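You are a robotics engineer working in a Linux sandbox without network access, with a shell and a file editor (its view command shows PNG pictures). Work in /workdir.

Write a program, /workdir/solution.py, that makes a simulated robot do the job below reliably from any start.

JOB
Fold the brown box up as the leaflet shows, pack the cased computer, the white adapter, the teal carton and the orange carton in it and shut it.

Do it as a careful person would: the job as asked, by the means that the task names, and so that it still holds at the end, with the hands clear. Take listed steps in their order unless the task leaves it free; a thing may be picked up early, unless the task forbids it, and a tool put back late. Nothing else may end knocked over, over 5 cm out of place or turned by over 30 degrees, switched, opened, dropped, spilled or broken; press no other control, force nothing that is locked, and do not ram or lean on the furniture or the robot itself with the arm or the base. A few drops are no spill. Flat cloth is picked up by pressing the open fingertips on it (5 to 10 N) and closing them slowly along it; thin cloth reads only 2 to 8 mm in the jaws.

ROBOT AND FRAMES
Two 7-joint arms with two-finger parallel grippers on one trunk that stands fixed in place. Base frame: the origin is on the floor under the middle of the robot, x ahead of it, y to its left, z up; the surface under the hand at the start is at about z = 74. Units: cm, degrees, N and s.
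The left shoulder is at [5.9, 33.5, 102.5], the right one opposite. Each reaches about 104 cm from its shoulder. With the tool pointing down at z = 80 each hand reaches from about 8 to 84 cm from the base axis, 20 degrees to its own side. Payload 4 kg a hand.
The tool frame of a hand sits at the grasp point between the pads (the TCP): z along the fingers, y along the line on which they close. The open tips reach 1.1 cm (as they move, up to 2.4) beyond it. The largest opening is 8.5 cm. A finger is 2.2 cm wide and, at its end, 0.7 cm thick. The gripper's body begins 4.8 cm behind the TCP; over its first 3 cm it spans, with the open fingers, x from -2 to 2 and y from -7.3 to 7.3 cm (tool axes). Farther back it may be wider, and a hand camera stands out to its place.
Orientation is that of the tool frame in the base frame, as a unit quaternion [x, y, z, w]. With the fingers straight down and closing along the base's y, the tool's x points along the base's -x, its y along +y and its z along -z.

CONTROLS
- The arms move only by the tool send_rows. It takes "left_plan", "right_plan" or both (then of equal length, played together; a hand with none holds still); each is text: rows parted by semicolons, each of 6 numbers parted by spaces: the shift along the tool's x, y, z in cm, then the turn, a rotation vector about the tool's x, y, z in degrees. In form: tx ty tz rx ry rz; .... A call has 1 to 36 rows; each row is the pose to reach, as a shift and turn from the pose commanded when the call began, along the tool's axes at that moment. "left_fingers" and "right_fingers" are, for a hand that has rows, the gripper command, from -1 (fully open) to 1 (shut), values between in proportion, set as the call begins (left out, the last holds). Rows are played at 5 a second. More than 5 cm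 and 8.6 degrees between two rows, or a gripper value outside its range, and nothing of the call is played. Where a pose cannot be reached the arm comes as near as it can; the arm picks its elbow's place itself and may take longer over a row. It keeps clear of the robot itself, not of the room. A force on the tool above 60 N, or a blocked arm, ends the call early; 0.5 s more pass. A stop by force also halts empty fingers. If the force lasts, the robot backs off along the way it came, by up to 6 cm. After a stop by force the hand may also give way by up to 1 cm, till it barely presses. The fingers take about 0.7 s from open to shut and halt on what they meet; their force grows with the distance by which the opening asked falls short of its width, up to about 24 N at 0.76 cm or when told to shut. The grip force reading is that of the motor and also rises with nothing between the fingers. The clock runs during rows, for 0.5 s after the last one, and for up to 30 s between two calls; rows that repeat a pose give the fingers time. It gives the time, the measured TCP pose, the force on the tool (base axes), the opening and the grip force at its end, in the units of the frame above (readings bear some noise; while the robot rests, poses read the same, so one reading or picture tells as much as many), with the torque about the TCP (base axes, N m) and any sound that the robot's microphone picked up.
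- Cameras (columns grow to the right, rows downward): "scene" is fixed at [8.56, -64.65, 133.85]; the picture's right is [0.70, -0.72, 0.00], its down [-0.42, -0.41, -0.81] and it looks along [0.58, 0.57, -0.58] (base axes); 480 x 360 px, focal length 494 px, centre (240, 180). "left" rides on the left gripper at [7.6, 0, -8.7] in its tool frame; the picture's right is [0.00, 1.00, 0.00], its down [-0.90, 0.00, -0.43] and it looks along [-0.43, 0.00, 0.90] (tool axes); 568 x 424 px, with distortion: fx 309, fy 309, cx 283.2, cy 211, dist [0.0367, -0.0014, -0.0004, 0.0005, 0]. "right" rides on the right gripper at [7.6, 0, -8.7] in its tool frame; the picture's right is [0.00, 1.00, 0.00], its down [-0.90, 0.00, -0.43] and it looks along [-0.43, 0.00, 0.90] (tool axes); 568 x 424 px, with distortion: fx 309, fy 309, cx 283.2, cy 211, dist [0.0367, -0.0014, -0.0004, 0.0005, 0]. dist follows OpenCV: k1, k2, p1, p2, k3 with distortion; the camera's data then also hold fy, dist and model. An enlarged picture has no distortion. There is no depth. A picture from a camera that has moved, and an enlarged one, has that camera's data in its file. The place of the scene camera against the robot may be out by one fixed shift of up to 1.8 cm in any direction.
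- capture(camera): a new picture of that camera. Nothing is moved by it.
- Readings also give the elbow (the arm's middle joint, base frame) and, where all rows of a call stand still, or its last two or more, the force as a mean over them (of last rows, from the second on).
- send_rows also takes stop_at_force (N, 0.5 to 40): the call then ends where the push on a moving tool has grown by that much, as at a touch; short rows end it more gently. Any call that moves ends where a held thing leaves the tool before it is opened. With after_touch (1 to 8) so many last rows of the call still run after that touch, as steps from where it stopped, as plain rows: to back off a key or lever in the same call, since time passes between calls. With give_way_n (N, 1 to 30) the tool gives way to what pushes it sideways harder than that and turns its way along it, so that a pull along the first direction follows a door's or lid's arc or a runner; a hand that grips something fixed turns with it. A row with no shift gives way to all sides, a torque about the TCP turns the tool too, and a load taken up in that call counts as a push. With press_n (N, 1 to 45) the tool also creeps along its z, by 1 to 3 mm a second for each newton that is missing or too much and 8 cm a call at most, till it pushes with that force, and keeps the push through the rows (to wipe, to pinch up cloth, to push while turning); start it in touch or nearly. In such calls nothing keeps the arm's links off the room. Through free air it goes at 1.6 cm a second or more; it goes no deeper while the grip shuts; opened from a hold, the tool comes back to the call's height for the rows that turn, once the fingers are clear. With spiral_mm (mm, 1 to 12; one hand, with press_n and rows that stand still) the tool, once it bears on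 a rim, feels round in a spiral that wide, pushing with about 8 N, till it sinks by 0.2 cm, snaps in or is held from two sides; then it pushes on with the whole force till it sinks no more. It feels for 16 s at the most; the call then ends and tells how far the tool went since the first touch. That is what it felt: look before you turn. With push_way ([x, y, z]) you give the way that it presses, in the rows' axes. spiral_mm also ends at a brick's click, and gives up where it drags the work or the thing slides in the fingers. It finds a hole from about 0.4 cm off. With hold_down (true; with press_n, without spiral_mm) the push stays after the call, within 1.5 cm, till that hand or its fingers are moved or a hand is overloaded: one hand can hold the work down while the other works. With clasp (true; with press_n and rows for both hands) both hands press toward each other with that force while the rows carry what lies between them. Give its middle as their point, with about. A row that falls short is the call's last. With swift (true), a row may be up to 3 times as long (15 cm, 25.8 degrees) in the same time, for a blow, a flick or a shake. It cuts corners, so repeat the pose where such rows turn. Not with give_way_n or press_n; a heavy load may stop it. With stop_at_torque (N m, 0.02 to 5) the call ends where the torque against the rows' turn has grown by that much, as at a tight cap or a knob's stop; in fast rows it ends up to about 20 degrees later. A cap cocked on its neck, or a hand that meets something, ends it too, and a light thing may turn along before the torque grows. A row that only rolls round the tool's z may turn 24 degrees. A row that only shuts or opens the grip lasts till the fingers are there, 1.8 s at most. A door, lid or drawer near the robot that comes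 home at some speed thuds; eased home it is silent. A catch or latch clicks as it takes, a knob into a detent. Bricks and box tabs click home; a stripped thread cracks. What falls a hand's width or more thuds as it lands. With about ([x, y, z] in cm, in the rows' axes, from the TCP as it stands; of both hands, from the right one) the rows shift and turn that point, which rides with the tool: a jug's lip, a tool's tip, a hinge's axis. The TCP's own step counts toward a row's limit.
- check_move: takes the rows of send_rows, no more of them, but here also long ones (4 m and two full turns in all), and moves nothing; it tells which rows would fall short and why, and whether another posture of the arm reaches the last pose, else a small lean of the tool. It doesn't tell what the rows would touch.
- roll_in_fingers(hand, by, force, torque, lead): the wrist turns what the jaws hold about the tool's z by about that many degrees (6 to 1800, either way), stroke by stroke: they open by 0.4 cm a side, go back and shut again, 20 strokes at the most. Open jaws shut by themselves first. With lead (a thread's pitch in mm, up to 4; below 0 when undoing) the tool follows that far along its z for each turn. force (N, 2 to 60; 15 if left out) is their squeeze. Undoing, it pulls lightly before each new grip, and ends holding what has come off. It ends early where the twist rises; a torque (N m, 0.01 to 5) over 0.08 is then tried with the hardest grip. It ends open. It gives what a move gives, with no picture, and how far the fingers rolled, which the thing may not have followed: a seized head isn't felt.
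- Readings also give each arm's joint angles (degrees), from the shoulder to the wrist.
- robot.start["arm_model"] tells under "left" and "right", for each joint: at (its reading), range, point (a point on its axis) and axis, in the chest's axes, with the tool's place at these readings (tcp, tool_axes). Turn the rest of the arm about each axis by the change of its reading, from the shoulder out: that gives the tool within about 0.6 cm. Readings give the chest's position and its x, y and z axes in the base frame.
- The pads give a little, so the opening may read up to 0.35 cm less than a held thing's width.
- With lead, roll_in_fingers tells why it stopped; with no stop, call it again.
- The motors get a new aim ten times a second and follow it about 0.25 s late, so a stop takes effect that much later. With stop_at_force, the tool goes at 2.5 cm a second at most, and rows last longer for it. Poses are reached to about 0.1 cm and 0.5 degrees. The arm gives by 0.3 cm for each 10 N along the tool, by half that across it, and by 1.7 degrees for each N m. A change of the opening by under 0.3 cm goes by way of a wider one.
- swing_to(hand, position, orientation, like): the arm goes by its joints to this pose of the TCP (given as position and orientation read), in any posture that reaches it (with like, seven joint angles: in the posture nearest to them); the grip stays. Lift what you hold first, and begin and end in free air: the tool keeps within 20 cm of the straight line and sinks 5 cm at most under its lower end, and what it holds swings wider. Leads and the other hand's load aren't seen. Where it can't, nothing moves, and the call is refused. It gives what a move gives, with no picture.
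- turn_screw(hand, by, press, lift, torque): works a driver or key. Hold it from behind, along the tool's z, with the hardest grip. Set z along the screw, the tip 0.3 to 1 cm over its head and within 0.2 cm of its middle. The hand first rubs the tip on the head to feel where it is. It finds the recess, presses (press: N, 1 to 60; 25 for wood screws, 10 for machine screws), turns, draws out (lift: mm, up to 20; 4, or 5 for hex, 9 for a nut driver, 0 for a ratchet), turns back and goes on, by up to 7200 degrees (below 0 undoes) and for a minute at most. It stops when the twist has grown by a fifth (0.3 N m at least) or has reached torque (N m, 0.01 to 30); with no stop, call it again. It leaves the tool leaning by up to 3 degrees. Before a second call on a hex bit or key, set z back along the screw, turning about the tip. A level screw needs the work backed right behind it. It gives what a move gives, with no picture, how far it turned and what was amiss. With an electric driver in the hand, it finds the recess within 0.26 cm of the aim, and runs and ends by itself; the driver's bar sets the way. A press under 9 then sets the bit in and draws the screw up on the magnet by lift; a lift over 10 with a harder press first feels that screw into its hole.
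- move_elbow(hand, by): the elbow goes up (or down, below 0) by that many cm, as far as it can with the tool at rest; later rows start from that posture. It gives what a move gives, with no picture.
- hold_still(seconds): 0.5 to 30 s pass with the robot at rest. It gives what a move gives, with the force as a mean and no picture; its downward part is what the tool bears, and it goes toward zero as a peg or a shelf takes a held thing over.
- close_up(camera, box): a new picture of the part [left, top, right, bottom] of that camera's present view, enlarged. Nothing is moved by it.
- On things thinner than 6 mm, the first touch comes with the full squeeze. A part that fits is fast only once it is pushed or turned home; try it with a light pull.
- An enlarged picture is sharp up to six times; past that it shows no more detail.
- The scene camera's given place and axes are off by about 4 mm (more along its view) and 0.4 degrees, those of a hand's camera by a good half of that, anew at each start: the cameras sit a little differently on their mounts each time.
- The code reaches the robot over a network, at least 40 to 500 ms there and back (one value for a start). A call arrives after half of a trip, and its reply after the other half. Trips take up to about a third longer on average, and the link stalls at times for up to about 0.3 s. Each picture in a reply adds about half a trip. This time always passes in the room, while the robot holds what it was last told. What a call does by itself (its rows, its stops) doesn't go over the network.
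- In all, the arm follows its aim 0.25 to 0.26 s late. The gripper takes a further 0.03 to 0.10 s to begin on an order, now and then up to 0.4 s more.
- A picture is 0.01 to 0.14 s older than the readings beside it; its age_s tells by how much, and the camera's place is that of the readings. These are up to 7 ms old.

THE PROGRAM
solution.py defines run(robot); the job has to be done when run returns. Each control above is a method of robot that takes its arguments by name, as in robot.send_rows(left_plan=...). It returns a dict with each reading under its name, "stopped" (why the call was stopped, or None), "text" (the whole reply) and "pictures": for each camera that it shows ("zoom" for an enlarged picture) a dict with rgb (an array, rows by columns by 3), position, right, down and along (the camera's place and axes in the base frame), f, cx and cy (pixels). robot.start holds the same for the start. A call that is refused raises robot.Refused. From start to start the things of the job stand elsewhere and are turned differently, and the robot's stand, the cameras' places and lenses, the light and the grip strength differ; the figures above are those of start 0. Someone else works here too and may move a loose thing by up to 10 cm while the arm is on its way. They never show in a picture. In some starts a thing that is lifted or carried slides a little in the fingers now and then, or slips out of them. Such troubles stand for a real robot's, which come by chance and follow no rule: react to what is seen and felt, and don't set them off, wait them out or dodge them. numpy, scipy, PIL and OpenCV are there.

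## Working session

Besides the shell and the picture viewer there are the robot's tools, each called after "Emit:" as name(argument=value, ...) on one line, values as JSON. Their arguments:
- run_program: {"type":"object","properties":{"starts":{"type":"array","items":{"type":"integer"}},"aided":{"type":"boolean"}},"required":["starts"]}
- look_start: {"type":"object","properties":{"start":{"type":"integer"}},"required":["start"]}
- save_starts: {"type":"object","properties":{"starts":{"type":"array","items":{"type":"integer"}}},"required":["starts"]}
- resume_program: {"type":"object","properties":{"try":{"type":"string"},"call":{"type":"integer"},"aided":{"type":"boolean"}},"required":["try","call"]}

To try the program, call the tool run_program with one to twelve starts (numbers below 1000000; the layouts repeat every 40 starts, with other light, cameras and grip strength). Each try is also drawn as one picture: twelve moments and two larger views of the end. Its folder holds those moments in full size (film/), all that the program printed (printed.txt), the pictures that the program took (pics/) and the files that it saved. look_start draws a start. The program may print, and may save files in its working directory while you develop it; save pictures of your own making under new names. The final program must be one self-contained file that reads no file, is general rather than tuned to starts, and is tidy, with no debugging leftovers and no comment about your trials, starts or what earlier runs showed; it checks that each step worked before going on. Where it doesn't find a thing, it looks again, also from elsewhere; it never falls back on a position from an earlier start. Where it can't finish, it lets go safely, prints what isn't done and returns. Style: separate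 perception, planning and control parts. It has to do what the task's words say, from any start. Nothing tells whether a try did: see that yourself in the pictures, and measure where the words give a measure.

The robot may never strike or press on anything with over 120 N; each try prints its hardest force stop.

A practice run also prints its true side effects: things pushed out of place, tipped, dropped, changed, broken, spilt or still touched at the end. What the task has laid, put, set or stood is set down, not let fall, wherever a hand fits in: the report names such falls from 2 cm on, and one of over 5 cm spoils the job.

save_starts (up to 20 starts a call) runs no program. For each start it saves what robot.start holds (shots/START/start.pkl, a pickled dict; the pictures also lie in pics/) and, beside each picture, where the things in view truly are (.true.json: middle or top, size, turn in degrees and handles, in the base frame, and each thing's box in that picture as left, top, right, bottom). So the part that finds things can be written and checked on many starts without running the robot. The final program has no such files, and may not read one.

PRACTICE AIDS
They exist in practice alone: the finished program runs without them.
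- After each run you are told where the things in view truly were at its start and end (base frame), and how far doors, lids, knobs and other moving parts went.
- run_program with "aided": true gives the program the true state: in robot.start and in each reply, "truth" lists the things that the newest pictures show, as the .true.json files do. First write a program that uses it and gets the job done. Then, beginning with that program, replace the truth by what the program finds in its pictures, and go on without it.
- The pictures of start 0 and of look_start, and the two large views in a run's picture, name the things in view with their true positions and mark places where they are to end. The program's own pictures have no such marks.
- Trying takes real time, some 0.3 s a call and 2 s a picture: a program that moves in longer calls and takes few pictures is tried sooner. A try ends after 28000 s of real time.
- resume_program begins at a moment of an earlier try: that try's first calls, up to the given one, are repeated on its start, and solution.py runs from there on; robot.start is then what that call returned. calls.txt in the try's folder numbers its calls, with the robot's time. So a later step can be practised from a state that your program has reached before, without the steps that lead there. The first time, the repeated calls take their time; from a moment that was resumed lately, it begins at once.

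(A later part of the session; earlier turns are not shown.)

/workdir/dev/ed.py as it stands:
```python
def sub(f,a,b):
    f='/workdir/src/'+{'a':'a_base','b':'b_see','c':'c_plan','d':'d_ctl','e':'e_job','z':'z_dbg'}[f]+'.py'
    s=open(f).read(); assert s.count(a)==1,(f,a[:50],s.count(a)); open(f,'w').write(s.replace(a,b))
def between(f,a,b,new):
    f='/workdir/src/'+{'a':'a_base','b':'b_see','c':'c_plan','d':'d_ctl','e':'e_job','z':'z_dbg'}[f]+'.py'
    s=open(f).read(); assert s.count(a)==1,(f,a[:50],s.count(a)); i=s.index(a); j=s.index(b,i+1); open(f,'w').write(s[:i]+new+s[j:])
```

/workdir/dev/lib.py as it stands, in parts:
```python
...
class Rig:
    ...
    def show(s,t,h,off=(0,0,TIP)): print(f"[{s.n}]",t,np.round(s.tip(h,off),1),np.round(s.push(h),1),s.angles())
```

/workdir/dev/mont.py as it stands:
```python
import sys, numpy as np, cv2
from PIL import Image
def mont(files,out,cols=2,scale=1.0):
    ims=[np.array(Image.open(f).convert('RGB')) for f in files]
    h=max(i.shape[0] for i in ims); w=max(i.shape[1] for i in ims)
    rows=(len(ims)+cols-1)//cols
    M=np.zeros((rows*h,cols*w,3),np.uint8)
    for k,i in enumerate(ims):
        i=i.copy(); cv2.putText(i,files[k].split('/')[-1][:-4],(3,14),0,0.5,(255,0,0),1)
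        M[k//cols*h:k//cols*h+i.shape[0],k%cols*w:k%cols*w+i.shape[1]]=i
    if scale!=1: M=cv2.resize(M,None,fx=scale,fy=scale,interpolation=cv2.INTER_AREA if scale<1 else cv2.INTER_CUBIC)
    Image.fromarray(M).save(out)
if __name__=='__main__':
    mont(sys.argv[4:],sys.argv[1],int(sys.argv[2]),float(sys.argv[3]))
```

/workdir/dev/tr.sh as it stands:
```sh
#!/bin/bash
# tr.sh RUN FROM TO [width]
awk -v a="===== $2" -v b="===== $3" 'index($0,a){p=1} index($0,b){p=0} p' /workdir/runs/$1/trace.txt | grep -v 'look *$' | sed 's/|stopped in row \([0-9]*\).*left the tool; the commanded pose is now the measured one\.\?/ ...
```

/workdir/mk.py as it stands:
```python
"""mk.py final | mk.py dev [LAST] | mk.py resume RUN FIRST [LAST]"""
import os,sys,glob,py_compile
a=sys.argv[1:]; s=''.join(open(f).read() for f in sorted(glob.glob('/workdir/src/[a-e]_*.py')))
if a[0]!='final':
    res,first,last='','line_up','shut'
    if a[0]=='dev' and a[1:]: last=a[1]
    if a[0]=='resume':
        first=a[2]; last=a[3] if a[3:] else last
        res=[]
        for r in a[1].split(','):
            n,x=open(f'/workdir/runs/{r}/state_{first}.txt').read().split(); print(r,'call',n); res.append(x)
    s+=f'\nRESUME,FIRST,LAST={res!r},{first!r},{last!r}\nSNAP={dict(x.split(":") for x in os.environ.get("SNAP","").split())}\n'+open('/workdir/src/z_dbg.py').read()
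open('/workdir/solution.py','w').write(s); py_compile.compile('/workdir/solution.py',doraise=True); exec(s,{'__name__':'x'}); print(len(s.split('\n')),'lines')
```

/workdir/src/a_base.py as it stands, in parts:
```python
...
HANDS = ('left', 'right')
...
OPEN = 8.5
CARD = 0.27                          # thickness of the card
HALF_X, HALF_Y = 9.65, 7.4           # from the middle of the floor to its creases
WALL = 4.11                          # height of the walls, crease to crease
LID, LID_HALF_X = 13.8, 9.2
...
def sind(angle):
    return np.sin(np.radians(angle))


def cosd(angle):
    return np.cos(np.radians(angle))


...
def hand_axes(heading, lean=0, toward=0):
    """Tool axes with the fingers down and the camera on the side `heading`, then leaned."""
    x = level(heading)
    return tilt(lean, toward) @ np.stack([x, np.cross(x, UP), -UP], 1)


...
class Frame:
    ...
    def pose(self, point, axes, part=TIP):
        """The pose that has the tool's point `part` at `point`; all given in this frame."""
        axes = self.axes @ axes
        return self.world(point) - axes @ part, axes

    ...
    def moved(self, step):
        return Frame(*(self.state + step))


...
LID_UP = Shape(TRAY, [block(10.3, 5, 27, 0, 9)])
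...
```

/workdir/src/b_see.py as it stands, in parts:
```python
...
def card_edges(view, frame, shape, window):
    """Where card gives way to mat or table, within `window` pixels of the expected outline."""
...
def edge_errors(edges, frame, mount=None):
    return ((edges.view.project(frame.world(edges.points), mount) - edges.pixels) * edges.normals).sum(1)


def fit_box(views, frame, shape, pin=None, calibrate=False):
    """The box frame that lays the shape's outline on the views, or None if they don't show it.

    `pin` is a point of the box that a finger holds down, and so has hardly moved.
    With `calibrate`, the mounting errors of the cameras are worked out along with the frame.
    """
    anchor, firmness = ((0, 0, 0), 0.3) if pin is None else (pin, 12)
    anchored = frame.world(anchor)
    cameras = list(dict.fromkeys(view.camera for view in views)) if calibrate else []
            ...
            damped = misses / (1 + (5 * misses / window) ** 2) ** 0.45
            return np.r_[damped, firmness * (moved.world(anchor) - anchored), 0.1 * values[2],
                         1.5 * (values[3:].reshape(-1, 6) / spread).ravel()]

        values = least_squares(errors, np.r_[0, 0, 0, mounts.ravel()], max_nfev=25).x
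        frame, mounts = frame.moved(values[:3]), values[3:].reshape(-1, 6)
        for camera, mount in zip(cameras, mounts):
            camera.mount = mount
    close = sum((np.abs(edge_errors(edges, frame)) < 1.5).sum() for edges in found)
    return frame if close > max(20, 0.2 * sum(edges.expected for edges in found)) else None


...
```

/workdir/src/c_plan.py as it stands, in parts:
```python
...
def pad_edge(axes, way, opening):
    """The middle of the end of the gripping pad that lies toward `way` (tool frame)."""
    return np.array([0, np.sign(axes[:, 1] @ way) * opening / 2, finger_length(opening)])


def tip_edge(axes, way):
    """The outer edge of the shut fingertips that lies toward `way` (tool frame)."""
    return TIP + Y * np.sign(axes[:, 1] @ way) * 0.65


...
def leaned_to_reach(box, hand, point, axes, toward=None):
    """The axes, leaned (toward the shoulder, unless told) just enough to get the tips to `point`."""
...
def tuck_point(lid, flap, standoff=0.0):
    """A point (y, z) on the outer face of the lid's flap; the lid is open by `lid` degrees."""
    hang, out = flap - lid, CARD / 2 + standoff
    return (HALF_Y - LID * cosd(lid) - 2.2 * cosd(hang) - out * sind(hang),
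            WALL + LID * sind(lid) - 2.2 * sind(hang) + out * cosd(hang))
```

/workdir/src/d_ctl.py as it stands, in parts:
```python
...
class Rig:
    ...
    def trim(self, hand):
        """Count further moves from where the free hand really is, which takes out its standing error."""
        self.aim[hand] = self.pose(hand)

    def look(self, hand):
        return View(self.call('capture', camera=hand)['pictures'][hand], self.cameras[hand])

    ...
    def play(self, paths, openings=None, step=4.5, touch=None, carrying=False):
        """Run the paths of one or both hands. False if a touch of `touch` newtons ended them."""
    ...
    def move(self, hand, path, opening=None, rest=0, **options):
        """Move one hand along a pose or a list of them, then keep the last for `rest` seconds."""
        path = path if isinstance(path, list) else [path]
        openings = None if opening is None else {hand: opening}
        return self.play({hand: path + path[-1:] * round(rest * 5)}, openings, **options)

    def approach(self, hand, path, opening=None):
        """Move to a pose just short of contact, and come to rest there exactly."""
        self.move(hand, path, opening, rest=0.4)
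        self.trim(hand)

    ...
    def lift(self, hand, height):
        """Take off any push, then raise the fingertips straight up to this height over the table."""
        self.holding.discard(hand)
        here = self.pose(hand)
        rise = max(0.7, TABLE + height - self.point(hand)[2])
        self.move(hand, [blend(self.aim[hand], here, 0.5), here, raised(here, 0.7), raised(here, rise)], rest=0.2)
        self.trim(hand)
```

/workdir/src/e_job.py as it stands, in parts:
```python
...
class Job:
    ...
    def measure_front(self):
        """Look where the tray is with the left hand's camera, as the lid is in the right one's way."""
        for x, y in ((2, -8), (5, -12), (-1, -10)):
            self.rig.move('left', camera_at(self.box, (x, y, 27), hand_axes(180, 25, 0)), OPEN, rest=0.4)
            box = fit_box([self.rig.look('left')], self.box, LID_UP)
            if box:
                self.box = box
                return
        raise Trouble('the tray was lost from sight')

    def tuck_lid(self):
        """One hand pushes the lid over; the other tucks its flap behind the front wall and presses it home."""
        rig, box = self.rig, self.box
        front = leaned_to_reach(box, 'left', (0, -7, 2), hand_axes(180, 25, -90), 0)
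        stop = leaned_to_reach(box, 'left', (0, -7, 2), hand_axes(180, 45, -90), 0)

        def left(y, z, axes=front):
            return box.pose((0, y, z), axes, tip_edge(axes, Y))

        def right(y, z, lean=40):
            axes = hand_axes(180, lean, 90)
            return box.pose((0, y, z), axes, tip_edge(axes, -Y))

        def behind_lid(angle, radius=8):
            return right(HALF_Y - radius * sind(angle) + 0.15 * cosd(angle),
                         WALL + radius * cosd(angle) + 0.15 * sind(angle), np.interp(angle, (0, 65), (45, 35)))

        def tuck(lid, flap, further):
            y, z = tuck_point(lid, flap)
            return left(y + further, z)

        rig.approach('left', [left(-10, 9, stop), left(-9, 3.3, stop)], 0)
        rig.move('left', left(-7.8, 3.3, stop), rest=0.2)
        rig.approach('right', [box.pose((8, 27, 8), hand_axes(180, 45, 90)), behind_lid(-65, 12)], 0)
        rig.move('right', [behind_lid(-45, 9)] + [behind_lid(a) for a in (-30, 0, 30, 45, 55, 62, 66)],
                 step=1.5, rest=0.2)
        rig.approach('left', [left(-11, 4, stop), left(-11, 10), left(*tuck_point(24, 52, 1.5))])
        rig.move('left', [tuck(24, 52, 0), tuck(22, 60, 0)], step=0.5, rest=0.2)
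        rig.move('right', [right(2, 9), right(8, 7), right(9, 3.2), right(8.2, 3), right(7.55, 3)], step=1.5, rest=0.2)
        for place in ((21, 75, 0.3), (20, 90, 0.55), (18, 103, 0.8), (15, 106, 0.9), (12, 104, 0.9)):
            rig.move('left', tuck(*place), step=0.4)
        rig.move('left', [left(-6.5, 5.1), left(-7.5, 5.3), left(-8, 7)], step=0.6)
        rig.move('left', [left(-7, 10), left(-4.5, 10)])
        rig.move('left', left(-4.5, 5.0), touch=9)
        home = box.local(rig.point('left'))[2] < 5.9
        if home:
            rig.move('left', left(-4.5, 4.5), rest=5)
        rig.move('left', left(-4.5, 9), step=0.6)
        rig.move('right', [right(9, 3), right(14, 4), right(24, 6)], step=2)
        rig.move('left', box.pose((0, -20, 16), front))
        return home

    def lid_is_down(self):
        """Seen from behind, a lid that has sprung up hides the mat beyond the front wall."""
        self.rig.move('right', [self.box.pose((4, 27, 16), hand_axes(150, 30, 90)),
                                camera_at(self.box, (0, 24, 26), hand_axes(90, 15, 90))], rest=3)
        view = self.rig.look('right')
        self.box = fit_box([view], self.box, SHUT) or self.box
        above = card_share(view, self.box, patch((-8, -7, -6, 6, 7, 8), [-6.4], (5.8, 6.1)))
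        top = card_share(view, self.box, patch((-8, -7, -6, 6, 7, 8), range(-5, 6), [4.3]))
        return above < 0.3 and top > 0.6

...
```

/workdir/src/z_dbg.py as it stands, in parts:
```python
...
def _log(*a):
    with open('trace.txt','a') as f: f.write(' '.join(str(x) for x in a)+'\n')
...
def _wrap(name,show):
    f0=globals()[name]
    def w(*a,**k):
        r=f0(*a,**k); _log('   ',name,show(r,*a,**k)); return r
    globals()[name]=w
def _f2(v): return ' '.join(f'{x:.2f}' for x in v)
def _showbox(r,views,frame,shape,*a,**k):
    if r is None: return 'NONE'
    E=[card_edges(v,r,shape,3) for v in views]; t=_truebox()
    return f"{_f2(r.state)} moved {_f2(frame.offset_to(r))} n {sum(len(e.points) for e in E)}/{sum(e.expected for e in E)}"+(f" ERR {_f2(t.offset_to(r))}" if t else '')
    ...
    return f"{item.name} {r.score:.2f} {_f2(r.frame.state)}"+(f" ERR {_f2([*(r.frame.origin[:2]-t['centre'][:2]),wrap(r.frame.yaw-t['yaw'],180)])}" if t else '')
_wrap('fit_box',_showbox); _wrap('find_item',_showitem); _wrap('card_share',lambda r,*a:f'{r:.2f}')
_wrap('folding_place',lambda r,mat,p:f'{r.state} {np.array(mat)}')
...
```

```bash
cd /workdir && cp -r src /tmp/src_060 && cat > /tmp/e1.py <<'EOF'
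exec(open('dev/ed.py').read())
sub('b', '''    close = sum((np.abs(edge_errors(edges, frame)) < 1.5).sum() for edges in found)
    return frame if close > max(20, 0.2 * sum(edges.expected for edges in found)) else None
''', '''    return frame if edge_support(views, frame, shape) > 0.2 else None


def follow_box(view, last, shape):
    """The frame that fits the view best, for a box that may have slid by a few cm since `last`."""
    slides = ((0, 0), (0, -1.5), (0, 1.5), (0, -3), (0, 3), (-1.5, 0), (1.5, 0))
    fits = [fit_box([view], last.moved((*slide, 0)), shape) for slide in slides]
    return max(filter(None, fits), key=lambda frame: edge_support([view], frame, shape), default=None)
''')
sub('b', '''def fit_box(views, frame, shape, pin=None, calibrate=False):''', '''def edge_support(views, frame, shape):
    """The share of the expected outline at which the views show an edge of the card."""
    found = [card_edges(view, frame, shape, 3) for view in views]
    close = sum((np.abs(edge_errors(edges, frame)) < 1.5).sum() for edges in found if len(edges.points))
    return close / max(100, sum(edges.expected for edges in found))


def fit_box(views, frame, shape, pin=None, calibrate=False):''')
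sub('c', '''    hang, out = flap - lid, CARD / 2 + standoff
    return (HALF_Y - LID * cosd(lid) - 2.2 * cosd(hang) - out * sind(hang),
            WALL + LID * sind(lid) - 2.2 * sind(hang) + out * cosd(hang))''', '''    hang, out = flap - lid, CARD / 2 + standoff
    return (HALF_Y - LID * cosd(lid) - 2 * cosd(hang) - out * sind(hang),
            CARD / 2 + WALL + LID * sind(lid) - 2 * sind(hang) + out * cosd(hang))


def astride_hinge(box, lid, back=0.0):
    """The open hand with one pad behind the back wall and the other on the lid, open by `lid` degrees."""
    axes = hand_axes(180, lid + 7, 90)
    return box.pose((0, HALF_Y + CARD / 2 + back, 3.3), axes, pad_edge(axes, Y, OPEN))''')
sub('e', "box = fit_box([self.rig.look('left')], self.box, LID_UP)", "box = follow_box(self.rig.look('left'), self.box, LID_UP)")
between('e', '    def tuck_lid(self):', '    def lid_is_down(self):', '''    def tuck_lid(self):
        """The right hand brings the lid down while the left one bends its flap in behind the front wall."""
        rig, box = self.rig, self.box
        front = leaned_to_reach(box, 'left', (0, -7, 2), hand_axes(180, 25, -90), 0)
        stop = leaned_to_reach(box, 'left', (0, -7, 2), hand_axes(180, 45, -90), 0)

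        def left(y, z, axes=front):
            return box.pose((0, y, z), axes, tip_edge(axes, Y))

        rig.approach('left', [left(-10, 9, stop), left(-9, 6.5, stop)], 0)
        if not rig.move('left', left(-9, 3.3, stop), touch=6):
            rig.lift('left', 12)
            return False
        rig.move('left', left(-7.8, 3.3, stop), rest=0.2)
        rig.approach('right', [box.pose((8, 28, 9), hand_axes(180, 45, 90)), astride_hinge(box, 43, 18)], OPEN)
        rig.move('right', [astride_hinge(box, lid, back) for lid, back in ((43, 0.5), (35, 0.3), (29, 0.2), (23, 0.2))],
                 step=1.5, rest=0.4)
        rig.approach('left', [left(-11, 4, stop), left(-11, 10), left(*tuck_point(23, 50, 1.2))])
        for lid, flap in ((23, 60), (23, 80), (23, 95), (23, 108), (23, 108), (19, 108), (15, 108), (12, 106)):
            for hand in HANDS:
                rig.trim(hand)
            rig.play({'left': [left(*tuck_point(lid, flap))] * 3, 'right': [astride_hinge(box, lid)]}, step=0.4)
        rig.move('right', astride_hinge(box, 8), step=0.2, rest=0.2)
        rig.move('left', [left(-7, 5.4), left(-8.5, 6), left(-10, 8)], step=0.6)
        rig.move('left', box.pose((0, -20, 16), front))
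        rig.trim('right')
        home = rig.move('right', astride_hinge(box, 1), step=0.2, touch=12)
        if home:
            rig.move('right', astride_hinge(box, -2), step=0.2, rest=5)
        rig.move('right', [astride_hinge(box, 6, 0.6), astride_hinge(box, 20, 4), astride_hinge(box, 30, 19)], step=2)
        return home

''')
sub('z', "_wrap('fit_box',_showbox);", "_wrap('fit_box',_showbox); _wrap('follow_box',lambda r,v,*a:_showbox(r,[v],*a));") 
sub('z', '''        r=f0(*a,**k); _log('   ',name,show(r,*a,**k)); return r''', '''        r=f0(*a,**k)
        if not(name=='fit_box' and 'follow_box' in [f.function for f in inspect.stack(0)]): _log('   ',name,show(r,*a,**k))
        return r''')
EOF
python3 /tmp/e1.py && python3 mk.py resume 060_start33,060_start22,060_start9,060_start1,060_start23,060_start13 shut
```

```text
060_start33 call 435
060_start22 call 401
060_start9 call 386
060_start1 call 422
060_start23 call 491
060_start13 call 424
1672 lines
```

Emit:
resume_program(try="runs/060_start33", call=435, aided=true)

```text
start 33: the program ran to its end; ended at 991 s after 28 calls; force stops 0; side effects: none; picture: runs/061_start33/film.png
truly, at the start (base frame, cm): brown box middle [61.7, -18.8, 74.1], turned 169.0 degrees; cased computer middle [79.9, -1.7, 75.3], turned -63.0 degrees; brown box inside top [61.7, -19.0, 74.3], turned 169.0 degrees; white adapter middle [62.0, 1.2, 75.2], turned -9.0 degrees; teal carton middle [75.9, 12.3, 75.2], turned 144.0 degrees; orange carton middle [63.0, 9.9, 75.1], turned 173.0 degrees; brown box right back ear middle [48.5, -25.8, 74.1], turned to 0.0 degrees (shut 90.0, open 0.0); brown box right side middle [50.2, -16.6, 74.1], turned to 0.0 degrees (shut 90.0, open 0.0);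 brown box right lid wing middle [47.6, -35.1, 74.1], turned to 0.0 degrees (shut 90.0, open 0.0); brown box back wall middle [59.9, -28.1, 74.1], turned to -0.0 degrees (shut 90.0, open 0.0); brown box lid middle [58.2, -36.9, 74.1], turned to 0.0 degrees (shut 90.0, open 0.0); brown box right front ear middle [52.1, -7.1, 74.1], turned to 0.0 degrees (shut 90.0, open 0.0); brown box front wall middle [63.6, -9.5, 74.1], turned to -0.0 degrees (shut 90.0, open 0.0); brown box wall top middle [64.0, -7.2, 74.1], turned to -0.0 degrees (shut 90.0, open 0.0); brown box lid flap middle [56.5, -45.3, 74.1], turned to 0.0 degrees (shut 90.0, open 0.0); brown box left back ear middle [71.4, -30.3, 74.1], turned to 0.0 degrees (shut 90.0, open 0.0)
truly, at the end (base frame, cm): brown box middle [55.4, -6.1, 74.1], turned 180.0 degrees; cased computer middle [58.9, -8.4, 75.6], turned 0.0 degrees; brown box inside top [55.4, -6.3, 74.3], turned 180.0 degrees; white adapter middle [50.6, -9.4, 75.5], turned 0.0 degrees; teal carton middle [51.1, -3.6, 75.5], turned -180.0 degrees; orange carton middle [59.2, -2.9, 75.4], turned 180.0 degrees; brown box back wall middle [55.4, -13.7, 76.2], turned to 87.1 degrees (shut 90.0, open 0.0); brown box wall top middle [55.4, 1.0, 78.3], turned to 81.1 degrees (shut 90.0, open 0.0); brown box right back ear middle [48.1, -13.2, 76.2], turned to 89.3 degrees (shut 90.0, open 0.0); brown box left back ear middle [62.7, -13.3, 76.2], turned to 89.4 degrees (shut 90.0, open 0.0); brown box lid middle [55.4, -6.9, 78.0], turned to 94.9 degrees (shut 90.0, open 0.0); brown box front wall middle [55.4, 1.3, 76.2], turned to 89.3 degrees (shut 90.0, open 0.0); brown box inner wall middle [55.4, 0.6, 76.3], turned to 97.7 degrees (shut 90.0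, open 0.0); brown box right lid wing middle [46.2, -6.6, 76.5], turned to 90.1 degrees (shut 90.0, open 0.0); brown box left lid wing middle [64.5, -6.6, 76.5], turned to 94.0 degrees (shut 90.0, open 0.0); brown box right side middle [45.7, -6.1, 76.2], turned to 89.5 degrees (shut 90.0, open 0.0)
truly, parts that move: brown box right back ear turns from 90 (shut) to 0 (open) degrees: 0 at the start, -3.9 to 148.3 on the way, 89.3 at the end; brown box right side turns from 90 (shut) to 0 (open) degrees: 0 at the start, -1.2 to 136.2 on the way, 89.5 at the end; brown box right lid wing turns from 90 (shut) to 0 (open) degrees: 0 at the start, 0 to 161.8 on the way, 90.1 at the end; brown box back wall turns from 90 (shut) to 0 (open) degrees: -0 at the start, -0.8 to 90.6 on the way, 87.1 at the end; brown box lid turns from 90 (shut) to 0 (open) degrees: 0 at the start, -0.1 to 94.9 on the way, 94.9 at the end; brown box right front ear turns from 90 (shut) to 0 (open) degrees: 0 at the start, -4 to 150 on the way, 89.5 at the end; brown box front wall turns from 90 (shut) to 0 (open) degrees: -0 at the start, -0.1 to 91.7 on the way, 89.3 at the end; brown box wall top turns from 90 (shut) to 0 (open) degrees: -0 at the start, -0.3 to 98.6 on the way, 81.1 at the end
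The box is folded, packed and shut.
```

```bash
cd /workdir && dev/tr.sh 060_start36 pack zzz 150 | grep -v "park\|view_box" | head -70
```

```text
===== pack [ 42  70 -40  32  54  77 -67] [  6  17   4 114  -3  24   2]
196 pack.lift L [-0.3 -7.0 13.7] F[0 -1 0] o0.04 
    fit_box 59.97 -27.74 181.34 moved 0.11 0.18 -0.27 n 129/225 ERR -0.03 0.16 0.34
    find_item cased computer 0.36 52.77 -25.62 72.00 ERR -16.03 -33.82 50.00
    find_item white adapter none
    find_item teal carton none
    find_item orange carton none
202 pack.survey L [0.8 -30.2 34.7] F[0 0 0] o8.50 
    find_item white adapter 0.34 53.10 13.13 199.60 ERR -3.40 -1.27 -52.40
    find_item teal carton 0.67 78.85 -3.34 66.80 ERR -0.05 0.16 0.80
    find_item orange carton 0.69 69.32 -2.02 103.20 ERR -0.08 0.18 0.20
204 pack.survey L [-8.6 -38.1 34.7] F[-1 0 0] o8.50 
    find_item white adapter 0.62 56.30 14.51 73.20 ERR -0.20 0.11 1.20
206 pack.survey L [4.6 -61.9 26.3] F[1 0 0] o8.50 
207 pick.approach R [7.1 -2.3 7.9] F[0 0 0] o8.50 
    find_item cased computer 0.36 49.57 -16.45 176.80 ERR -19.23 -24.65 -25.20
    fit_box 59.91 -27.69 181.34 moved -0.06 0.05 -0.00 n 125/225 ERR -0.09 0.21 0.34
    find_item cased computer none
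    find_item white adapter none
    find_item teal carton none
    find_item orange carton none
213 pack.survey L [0.5 -30.4 34.8] F[-1 1 0] o8.50 
    find_item cased computer 0.72 68.43 8.49 22.40 ERR -0.37 0.29 0.40
    find_item white adapter 0.37 51.87 13.87 124.80 ERR -4.63 -0.53 52.80
    find_item teal carton 0.67 78.85 -3.33 66.80 ERR -0.05 0.17 0.80
    find_item orange carton 0.69 69.32 -2.01 103.20 ERR -0.08 0.19 0.20
215 pack.survey L [-8.5 -38.0 34.6] F[-1 0 0] o8.50 
    find_item white adapter 0.63 56.27 14.49 73.20 ERR -0.23 0.09 1.20
217 pack.survey L [4.8 -61.9 26.1] F[0 1 -1] o8.50 
218 pick.approach L [-9.3 -36.0 7.5] F[0 0 0] o8.50 
    find_item cased computer 0.70 68.77 8.29 22.00 ERR -0.03 0.09 0.00
220 pick.approach L [-9.9 -35.8 4.0 ] F[0 0 -1] o8.50 
    find_item cased computer 0.76 68.67 8.26 22.00 ERR -0.13 0.06 0.00
222 pack.pick L [-9.6 -35.8 4.2] F[0 0 0] o8.04 
223 pack.pick L [-9.5 -35.9 0.6] F[0 0 0] o8.04 
224 pick.grip L [-9.6 -35.9 0.7] F[0 0 0] o5.42 comp[68.8,8.5,75.3]-158t0
225 set_aside.set_down L [2.3 -14.2 4.9] F[0 0 -2] o5.42 comp[57.5,-13.5,79.6]-158t0
226 set_aside.set_down L [2.0 -14.0 0.7] F[-1 0 -2] o5.42 |stopped in row 2 (left hand): the force on the tool changed by as much as was asked; the co
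227 set_aside.set_down.grip L [2.1 -13.9 0.6] F[0 0 0] o6.32 
228 set_aside.set_down.lift L [2.0 -13.9 8.0 ] F[0 -1 1] o6.32 
230 pick.approach R [2.1 -13.9 7.3] F[0 0 0] o8.50 
    find_item cased computer 0.73 57.67 -13.59 22.00 ERR -0.03 0.11 0.00
232 pick.approach R [1.9 -14.1 4.0 ] F[0 0 -1] o8.50 
    find_item cased computer 0.73 57.77 -13.54 22.00 ERR 0.07 0.16 0.00
234 pack.pick R [1.8 -14.2 4.1] F[0 0 0] o8.00 
235 pack.pick R [1.8 -14.1 0.7] F[-1 0 0] o8.00 
236 pick.grip R [1.8 -14.1 0.7] F[0 0 0] o5.40 
237 pack.set_down R [-3.7 2.3 5.8] F[0 1 -2] o5.40 comp[63.6,-29.9,80.4]-179t0
238 pack.set_down R [-3.6 2.0 1.1] F[0 0 -1] o5.40 |stopped in row 2 (right hand): the force on the tool changed by as much as was asked; the commande
239 set_down.grip R [-3.6 2.1 1.1] F[0 0 0] o6.30 
240 set_down.lift R [-3.3 2.0 8.2] F[0 1 0] o6.30 
    fit_box 59.99 -27.73 181.35 moved 0.07 -0.04 0.00 n 127/226 ERR -0.01 0.17 0.35
    find_item cased computer 0.68 63.44 -29.48 1.60 ERR 0.04 0.22 0.60
    find_item white adapter none
    find_item teal carton none
    find_item orange carton none
245 pack.survey L [0.8 -29.9 34.7] F[0 0 0] o8.50 
    find_item white adapter 0.33 53.07 13.05 200.40 ERR -3.43 -1.35 -51.60
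    find_item teal carton 0.67 78.85 -3.33 66.40 ERR -0.05 0.17 0.40
    find_item orange carton 0.69 69.28 -2.02 103.20 ERR -0.12 0.18 0.20
247 pack.survey L [-8.3 -37.9 34.6] F[-1 0 0] o8.50 
    find_item white adapter 0.63 56.27 14.48 73.60 ERR -0.23 0.08 1.60
249 pack.survey L [4.8 -61.9 26.2] F[0 0 -1] o8.50 
250 pick.approach L [2.7 -42.2 8.0 ] F[0 0 0] o8.50 
    find_item white adapter 0.61 56.62 14.43 72.00 ERR 0.12 0.03 0.00
252 pick.approach L [2.4 -42.2 4.1] F[-1 0 -1] o8.50 
    find_item white adapter 0.27 55.65 13.70 114.00 ERR -0.85 -0.70 42.00
    fit_box 59.99 -27.70 181.35 moved -0.00 0.03 -0.00 n 127/225 ERR -0.01 0.20 0.35
    find_item cased computer 0.69 63.40 -29.45 1.60 ERR 0.00 0.25 0.60
    find_item white adapter none
```

```bash
cd /workdir && cat > dev/tr.sh <<'EOF'
#!/bin/bash
# tr.sh RUN FROM TO [width]   (NI=1 hides the items)
awk -v a="===== $2" -v b="===== $3" 'index($0,a){p=1} index($0,b){p=0} p' /workdir/runs/$1/trace.txt | grep -v 'look *$' | sed 's/|stopped in row \([0-9]*\).*left the tool; the commanded pose is now the measured one\.\?/|LEFT\1/; s/|stopped in row [0-9]* ([a-z]* hand): the force on the tool changed by as much as was asked; the commanded pose is now the measured one\.\?/|TOUCH/; s/lock_front\.//; s/into_tray\.//; s/shut\.tuck_lid\.\?//; s/^\([0-9]*\) t[0-9]* /\1 /; s/\. /.0 /g; s/,74.1\]/]/' | ( if [ -n "$NI" ]; then sed -E 's/ (comp|adap|teal|oran)\[[^ ]*//g'; else cat; fi ) | cut -c1-${4:-150}
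EOF
NI=1 dev/tr.sh 061_start33 shut zzz 170
```

```text
===== shut [  -2   71  -68   62   34   62 -119] [-40  26 -14 113 -29  62  44]
436 shut.measure_front L [4.2 -7.8 13.6] F[0 0 0] o8.50 RW90 LF52 RBE84
    follow_box 55.40 -6.63 179.23 moved 0.12 -0.07 0.21 n 102/129 ERR -0.00 -0.13 0.23
438 approach L [0.1 -9.3 5.7] F[0 0 0] o0.00 
439  L [0.0 -9.5 2.8] F[0 1 -1] o0.00 
440  L [0.1 -8.3 2.9] F[0 0 0] o0.00 
441 approach R [-0.1 21.6 5.6] F[0 0 0] o8.50 LID5
442  R [0.2 3.7 4.6] F[1 2 1] o8.50 box[55.4,-6.2]179t0 LID61 BW91 RBE90 LBE90
443 approach L [-0.4 -8.4 9.7] F[0 0 0] o0.00 
444  L [0.2 -7.5 8.4] F[-1 -1 1] o0.00 R [-0.1 3.3 4.4] F[0 0 0] o8.50 LF65 LID71 BW85
445  L [0.1 -7.1 7.7] F[1 -3 2] o0.00 R [-0.1 3.3 4.4] F[-1 1 0] o8.50 LF73 LID73
446  L [-0.1 -6.6 7.6] F[2 -3 2] o0.00 R [0.1 3.3 4.3] F[-2 3 0] o8.50 LF86
447  L [-0.1 -6.5 7.4] F[0 -4 2] o0.00 R [0.1 3.3 4.3] F[0 3 0] o8.50 LF90
448  L [-0.0 -6.3 7.3] F[0 -6 2] o0.00 R [0.1 3.4 4.4] F[0 5 -1] o8.50 box[55.4,-6.6]179t0 LF93
449  L [-0.1 -6.4 6.4] F[-1 -7 1] o0.00 R [-0.0 3.3 4.1] F[2 8 0] o8.50 LF101 LID76
450  L [-0.0 -6.6 5.5] F[-1 -7 1] o0.00 R [-0.1 3.2 3.8] F[1 8 1] o8.50 LF105 LID79
451  L [0.0 -6.7 4.8] F[-2 -7 0] o0.00 R [-0.0 3.1 3.6] F[1 7 1] o8.50 LID81
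452  R [-0.1 3.1 3.5] F[4 8 6] o8.50 BW87
453  L [0.3 -10.2 7.8] F[0 -1 0] o0.00 box[55.4,-6.1]180t0 BW89 LF94
454  L [0.3 -19.7 16.1] F[0 -1 0] o0.00 
455  R [-0.0 3.0 2.8] F[0 -1 3] o8.50 LID91 BW87 LF88
456  R [-0.0 3.2 2.5] F[-1 -1 3] o8.50 LID95 LF85
457  R [-0.2 22.5 4.9] F[0 0 -1] o8.50 
458 shut.lid_is_down R [0.1 13.9 17.2] F[0 0 0] o8.50 
    fit_box 55.27 -6.16 179.74 moved -0.12 0.47 0.51 n 97/192 ERR -0.13 -0.06 -0.26
    card_share 0.00
    card_share 0.95
460 let_go.release.grip R [0.1 14.3 17.2] F[0 0 0] o8.50 
461 let_go.release.grip L [0.1 -19.2 16.0 ] F[0 0 0] o1.49 
462 let_go.<lambda>.lift R [0.1 14.2 20.1] F[0 0 0] o8.50 
463 let_go.<lambda>.lift L [-0.0 -19.2 20.0 ] F[0 0 0] o1.49 
```

```bash
cd /workdir && dev/tr.sh 060_start36 pack zzz 150 | grep -v "park\|view_box\|none$\|survey" | sed -n 58,110p
```

```text
    find_item white adapter 0.26 56.45 13.13 19.60 ERR -0.05 -1.27 -52.40
    fit_box 59.96 -27.73 181.42 moved -0.03 -0.03 0.07 n 135/231 ERR -0.04 0.17 0.42
    find_item cased computer 0.69 63.44 -29.48 1.60 ERR 0.04 0.22 0.60
    find_item white adapter 0.34 51.90 12.65 108.00 ERR -4.60 -1.75 36.00
    find_item teal carton 0.67 78.85 -3.33 66.00 ERR -0.05 0.17 0.00
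    find_item orange carton 0.69 69.32 -2.01 104.00 ERR -0.08 0.19 1.00
    find_item white adapter 0.63 56.30 14.49 73.60 ERR -0.20 0.09 1.60
276 pick.approach L [2.8 -42.3 7.7] F[0 0 -1] o8.50 
    find_item white adapter 0.60 56.62 14.44 72.00 ERR 0.12 0.04 0.00
278 pick.approach L [2.3 -42.2 4.2] F[0 0 -1] o8.50 
    find_item white adapter 0.58 56.58 14.47 72.00 ERR 0.08 0.07 0.00
280 pack.pick L [2.3 -42.3 4.3] F[0 -1 0] o6.67 
281 pack.pick L [2.3 -42.4 0.7] F[0 0 0] o6.67 
282 pick.grip L [2.2 -42.3 0.7] F[0 0 0] o4.00 
283 set_aside.set_down L [1.8 -14.1 4.9] F[0 0 -1] o4.00 adap[57.7,-13.9,79.5]-108t0
284 set_aside.set_down L [2.0 -13.8 0.7] F[0 0 1] o4.00 |stopped in row 2 (left hand): the force on the tool changed by as much as was asked; the comm
285 set_aside.set_down.grip L [2.0 -13.8 0.6] F[0 0 0] o4.91 
286 set_aside.set_down.lift L [2.0 -13.9 8.0 ] F[0 0 -1] o4.91 
288 pick.approach R [1.9 -13.9 7.9] F[0 0 0] o8.50 
    find_item white adapter 0.67 57.54 -14.00 72.40 ERR 0.04 0.20 0.40
290 pick.approach R [2.1 -13.7 4.3] F[0 0 -1] o8.50 
    find_item white adapter 0.61 57.58 -14.00 72.00 ERR 0.08 0.20 0.00
292 pack.pick R [2.0 -13.7 4.2] F[0 1 0] o6.63 
293 pack.pick R [2.0 -13.8 0.7] F[0 0 0] o6.63 
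294 pick.grip R [2.0 -13.8 0.7] F[0 0 0] o3.99 
295 pack.set_down R [4.4 2.8 6.2] F[0 0 -1] o3.99 adap[55.4,-30.7,80.7]-179t0
296 pack.set_down R [4.8 2.9 1.1] F[0 0 1] o3.99 |stopped in row 2 (right hand): the force on the tool changed by as much as was asked; the commanded 
297 set_down.grip R [4.7 2.9 1.0 ] F[0 0 0] o4.93 
298 set_down.lift R [4.6 2.9 8.0 ] F[0 1 0] o4.93 
    fit_box 59.99 -27.73 181.33 moved 0.03 0.00 -0.09 n 128/224 ERR -0.01 0.17 0.33
    find_item cased computer 0.68 63.52 -29.51 1.20 ERR 0.12 0.19 0.20
    find_item white adapter 0.81 55.09 -30.63 1.60 ERR -0.01 0.17 0.60
    find_item teal carton 0.67 78.85 -3.33 66.80 ERR -0.05 0.17 0.80
    find_item orange carton 0.69 69.32 -2.01 103.60 ERR -0.08 0.19 0.60
    fit_box 59.99 -27.75 181.34 moved 0.00 -0.02 0.02 n 127/223 ERR -0.01 0.15 0.34
    find_item cased computer 0.68 63.39 -29.50 1.60 ERR -0.01 0.20 0.60
    find_item white adapter 0.80 55.09 -30.65 1.60 ERR -0.01 0.15 0.60
    find_item teal carton 0.67 78.85 -3.35 66.80 ERR -0.05 0.15 0.80
    find_item orange carton 0.69 69.32 -2.03 103.60 ERR -0.08 0.17 0.60
    fit_box 59.95 -27.75 181.32 moved -0.04 0.00 -0.03 n 124/224 ERR -0.05 0.15 0.32
    find_item cased computer 0.67 63.38 -29.53 1.60 ERR -0.02 0.17 0.60
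    find_item white adapter 0.82 55.08 -30.65 1.60 ERR -0.02 0.15 0.60
    find_item teal carton 0.67 78.85 -3.32 66.80 ERR -0.05 0.18 0.80
    find_item orange carton 0.69 69.32 -2.03 103.20 ERR -0.08 0.17 0.20
    fit_box 59.98 -27.72 181.31 moved 0.04 0.03 -0.01 n 126/222 ERR -0.02 0.18 0.31
    find_item cased computer 0.69 63.55 -29.47 1.20 ERR 0.15 0.23 0.20
    find_item white adapter 0.81 55.12 -30.62 1.60 ERR 0.02 0.18 0.60
    find_item teal carton 0.67 78.82 -3.36 66.40 ERR -0.08 0.14 0.40
    find_item orange carton 0.69 69.28 -2.01 103.20 ERR -0.12 0.19 0.20
    fit_box 59.98 -27.75 181.41 moved -0.00 -0.03 0.10 n 125/224 ERR -0.02 0.15 0.41
    find_item cased computer 0.66 63.38 -29.50 1.60 ERR -0.02 0.20 0.60
    find_item white adapter 0.81 55.12 -30.62 1.60 ERR 0.02 0.18 0.60
    find_item teal carton 0.67 78.82 -3.32 66.40 ERR -0.08 0.18 0.40
```

```bash
cd /workdir && dev/tr.sh 060_start34 pack zzz 150 | grep -v "park\|view_box\|none$\|survey" | head -40; grep folding_place runs/060_start34/trace.txt runs/060_start36/trace.txt
```

```text
===== pack [ 40  55 -15  56  13  70 -55] [  2   8 -20 128  28  24 -43]
179 pack.lift L [0.0 -7.0 14.2] F[0 0 -1] o0.00 
    fit_box 49.82 -20.18 181.64 moved 0.02 0.08 -0.09 n 188/261 ERR 0.12 0.22 0.64
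    find_item cased computer 0.66 49.40 12.39 106.40 ERR -0.10 0.09 0.40
    find_item white adapter 0.75 59.20 19.76 70.00 ERR -0.10 0.26 1.00
    find_item teal carton 0.70 57.88 31.07 138.80 ERR -0.12 0.27 -0.20
    find_item orange carton 0.68 46.90 25.54 116.40 ERR -0.20 0.24 1.40
188 pick.approach L [-0.4 -32.7 7.4] F[0 0 0] o8.50 
    find_item cased computer 0.73 49.52 12.44 105.20 ERR 0.02 0.14 -0.80
190 pick.approach L [-0.6 -32.6 3.9] F[0 0 -1] o8.50 
    fit_box 49.83 -20.14 181.64 moved 0.01 0.04 -0.01 n 154/227 ERR 0.13 0.26 0.64
    find_item cased computer 0.65 49.38 12.40 106.00 ERR -0.12 0.10 0.00
    find_item white adapter 0.76 59.17 19.73 69.60 ERR -0.13 0.23 0.60
    find_item teal carton 0.70 57.88 31.05 137.60 ERR -0.12 0.25 -1.40
    find_item orange carton 0.69 46.87 25.55 116.80 ERR -0.23 0.25 1.80
199 pick.approach L [-0.5 -32.5 7.7] F[0 0 -1] o8.50 
    find_item cased computer 0.73 49.53 12.46 105.20 ERR 0.03 0.16 -0.80
201 pick.approach L [-0.6 -32.6 3.9] F[0 0 -1] o8.50 
    fit_box 49.83 -20.14 181.66 moved -0.01 -0.01 0.02 n 150/225 ERR 0.13 0.26 0.66
    find_item cased computer 0.66 49.40 12.39 106.00 ERR -0.10 0.09 0.00
    find_item white adapter 0.75 59.20 19.76 69.20 ERR -0.10 0.26 0.20
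    find_item teal carton 0.70 57.88 31.07 138.40 ERR -0.12 0.27 -0.60
    find_item orange carton 0.69 46.90 25.54 116.40 ERR -0.20 0.24 1.40
210 pick.approach L [-0.4 -32.5 7.5] F[0 0 0] o8.50 
    find_item cased computer 0.74 49.48 12.42 106.00 ERR -0.02 0.12 0.00
212 pick.approach L [-0.6 -32.5 4.1] F[0 0 -1] o8.50 
    find_item cased computer 0.72 49.48 12.44 105.60 ERR -0.02 0.14 -0.40
214 pack.pick L [-0.6 -32.6 4.0 ] F[1 -1 1] o8.04 
215 pack.pick L [-0.8 -32.5 0.5] F[0 -1 -1] o8.04 
216 pick.grip L [-0.8 -32.5 0.6] F[0 0 0] o5.38 
217 set_aside.set_down L [1.8 -14.0 4.4] F[0 0 -2] o5.38 comp[47.6,-6.2,79.2]105t0
218 set_aside.set_down L [2.0 -13.8 0.6] F[0 0 -3] o5.38 |stopped in row 1 (left hand): the force on the tool changed by as much as was asked; the com
219 set_aside.set_down.grip L [2.0 -13.8 0.6] F[0 0 0] o6.37 
220 set_aside.set_down.lift L [2.0 -13.9 8.0 ] F[0 0 0] o6.37 
222 pick.approach R [1.9 -14.2 7.8] F[0 0 -1] o8.48 
    find_item cased computer 0.69 47.51 -6.44 105.60 ERR 0.11 -0.04 0.60
224 pick.approach R [1.9 -13.8 3.9] F[0 0 -1] o8.48 
    find_item cased computer 0.30 42.56 -3.84 127.60 ERR -4.84 2.56 22.60
    fit_box 49.83 -20.14 181.65 moved 0.00 0.00 -0.01 n 152/226 ERR 0.13 0.26 0.65
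    find_item white adapter 0.76 59.17 19.76 69.60 ERR -0.13 0.26 0.60
runs/060_start34/trace.txt:    folding_place [ 49.5 -20.  180. ] [ 44.   80.5  33.  -49. ]
runs/060_start36/trace.txt:    folding_place [ 60.  -27.9 180. ] [ 54.5  90.5  18.5 -64.5]
```

Emit:
resume_program(try="runs/060_start22", call=401, aided=true)

```text
start 22: the program ran to its end; ended at 866 s after 28 calls; force stops 0; side effects: none; picture: runs/062_start22/film.png
truly, at the start (base frame, cm): brown box middle [59.9, -16.6, 74.1], turned 156.0 degrees; cased computer middle [47.6, 22.5, 75.3], turned -13.0 degrees; brown box inside top [59.8, -16.8, 74.3], turned 156.0 degrees; white adapter middle [75.3, 13.9, 75.2], turned -87.0 degrees; teal carton middle [68.9, 4.7, 75.2], turned 106.0 degrees; orange carton middle [48.5, 13.3, 75.1], turned 153.0 degrees; brown box right back ear middle [45.4, -20.6, 74.1], turned to 0.0 degrees (shut 90.0, open 0.0); brown box back wall middle [56.1, -25.3, 74.1], turned to -0.0 degrees (shut 90.0, open 0.0); brown box right lid wing middle [42.6, -29.5, 74.1], turned to 0.0 degrees (shut 90.0, open 0.0); brown box lid middle [52.5, -33.5, 74.1], turned to 0.0 degrees (shut 90.0, open 0.0); brown box right side middle [49.1, -11.9, 74.1], turned to 0.0 degrees (shut 90.0, open 0.0); brown box lid flap middle [49.1, -41.3, 74.1], turned to 0.0 degrees (shut 90.0, open 0.0); brown box left back ear middle [66.8, -29.9, 74.1], turned to 0.0 degrees (shut 90.0, open 0.0); brown box left lid wing middle [62.2, -38.1, 74.1], turned to 0.0 degrees (shut 90.0, open 0.0); brown box right front ear middle [53.0, -3.1, 74.1], turned to 0.0 degrees (shut 90.0, open 0.0); brown box front wall middle [63.7, -7.9, 74.1], turned to -0.0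 degrees (shut 90.0, open 0.0)
truly, at the end (base frame, cm): brown box middle [50.0, -7.9, 74.1], turned -180.0 degrees; cased computer middle [53.8, -9.9, 75.6], turned 0.0 degrees; brown box inside top [50.0, -8.0, 74.3], turned -180.0 degrees; white adapter middle [45.5, -11.0, 75.5], turned -179.0 degrees; teal carton middle [46.0, -5.3, 75.5], turned 0.0 degrees; orange carton middle [54.0, -4.6, 75.4], turned -179.0 degrees; brown box back wall middle [50.1, -15.4, 76.2], turned to 87.1 degrees (shut 90.0, open 0.0); brown box wall top middle [50.0, -0.7, 78.3], turned to 82.9 degrees (shut 90.0, open 0.0); brown box right back ear middle [42.7, -15.0, 76.2], turned to 89.6 degrees (shut 90.0, open 0.0); brown box left back ear middle [57.4, -14.9, 76.2], turned to 89.5 degrees (shut 90.0, open 0.0); brown box lid middle [50.0, -8.6, 78.0], turned to 95.1 degrees (shut 90.0, open 0.0); brown box front wall middle [50.0, -0.4, 76.2], turned to 89.3 degrees (shut 90.0, open 0.0); brown box inner wall middle [50.0, -1.1, 76.3], turned to 96.0 degrees (shut 90.0, open 0.0); brown box lid flap middle [50.0, -1.6, 76.1], turned to 84.4 degrees (shut 90.0, open 0.0); brown box right lid wing middle [40.8, -8.4, 76.4], turned to 90.4 degrees (shut 90.0, open 0.0); brown box left lid wing middle [59.1, -8.3, 76.4], turned to 93.3 degrees (shut 90.0, open 0.0)
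truly, parts that move: brown box right back ear turns from 90 (shut) to 0 (open) degrees: 0 at the start, -3.9 to 143.5 on the way, 89.6 at the end; brown box back wall turns from 90 (shut) to 0 (open) degrees: -0 at the start, -0.6 to 90.6 on the way, 87.1 at the end; brown box right lid wing turns from 90 (shut) to 0 (open) degrees: 0 at the start, 0 to 164.8 on the way, 90.4 at the end; brown box lid turns from 90 (shut) to 0 (open) degrees: 0 at the start, -0.1 to 95.1 on the way, 95.1 at the end; brown box right side turns from 90 (shut) to 0 (open) degrees: 0 at the start, -0.8 to 136.2 on the way, 89.5 at the end; brown box lid flap turns from 90 (shut) to 0 (open) degrees: 0 at the start, -7.2 to 105.3 on the way, 84.4 at the end; brown box left back ear turns from 90 (shut) to 0 (open) degrees: 0 at the start, 0 to 145.3 on the way, 89.5 at the end; brown box left lid wing turns from 90 (shut) to 0 (open) degrees: 0 at the start, 0 to 159.9 on the way, 93.3 at the end
The box is folded, packed and shut.
```

```bash
cd /workdir && python3 dev/mont.py /tmp/m.png 2 1 $(python3 dev/pic.py 060_start34 189 191 225) $(python3 dev/pic.py 060_start36 253) && cat dev/pic.py && cat /tmp/t2.py
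```

```text
import sys,glob
def pic(run,call):
    caps=[int(l.split()[0]) for l in open(f'/workdir/runs/{run}/calls.txt') if 'capture' in l]
    fs=[f for f in sorted(glob.glob(f'/workdir/runs/{run}/pics/*.png'),key=lambda f:int(f.split('/')[-1].split('_')[0])) if '/000_' not in f]
    return fs[caps.index(int(call))]
if __name__=='__main__': print(*[pic(sys.argv[1],c) for c in sys.argv[2:]])
import sys,glob,time; sys.path.insert(0,'/workdir/dev')
from util import *
exec(open('/workdir/src/a_base.py').read()+open('/workdir/src/b_see.py').read())
np.set_printoptions(precision=2,suppress=True,linewidth=200)
from multiprocessing import Pool
def one(s):
    out=[]
    T=truth(s); C={h:Camera() for h in HANDS}
    fs=[f for f in sorted(glob.glob(f'/workdir/runs/044_start{s}/pics/0*.png')) if '000_' not in f]
    V=[View(loadpic(f),C[f.split('_')[-1][:-4]]) for f in fs]
    mat=find_mat(V[:2]); F=search_box(V[:2],FLAT); fit_box(V[:6],fit_box(V[:2],F,FLAT),FLAT,calibrate=True)
    for k,v in enumerate(V):
        if 2<=k<6: continue
        for j,it in enumerate(ITEMS):
            t=T[it.name]; tr=Frame(*t['centre'][:2],t['yaw'])
            if s==23 and j==2 and k>=8: tr=Frame(75.3,34.6,-109)
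            if s==33 and j==3 and k>=9: tr=Frame(72.1,7.5,178)
            f,sc=find_item(v,it,(mat.near-2,mat.far+9),(mat.left-45,mat.left+2))
            vis=v.clear_of_fingers(v.project(tr.world(cuboid(it.size)))[None]).mean()
            e=None if f is None else np.r_[tr.offset_to(f)[:2],wrap(f.yaw-tr.yaw,180)]
            ok=e is not None and np.hypot(*e[:2])<0.45 and abs(e[2])<4
            if ok: out.append(((j,k>=6),[*np.abs(e),sc]))
            elif (e is not None and sc>0.35) or vis>0.8 : print(s,k,it.name,vis,e,round(float(sc),2))
    return out
R={}
for o in Pool(6).map(one,[0,1,3,7,9,13,18,23,30,33,36,38]):
    for k,v in o: R.setdefault(k,[]).append(v)
for k,v in sorted(R.items()): print(k,len(v),np.min(v,0),np.max(v,0))
C=Camera(); View(loadpic('/workdir/runs/045_start27/pics/006_left.png'),C)
v=View(loadpic('/workdir/runs/045_start27/pics/185_left.png'),C); t=truth(27)['cased computer']; print(t['centre'],t['yaw'])
f,sc=find_item(v,ITEMS[0],t['centre'][0]+np.array([-12,12]),t['centre'][1]+np.array([-12,12])); print(f and f.state,sc)
```

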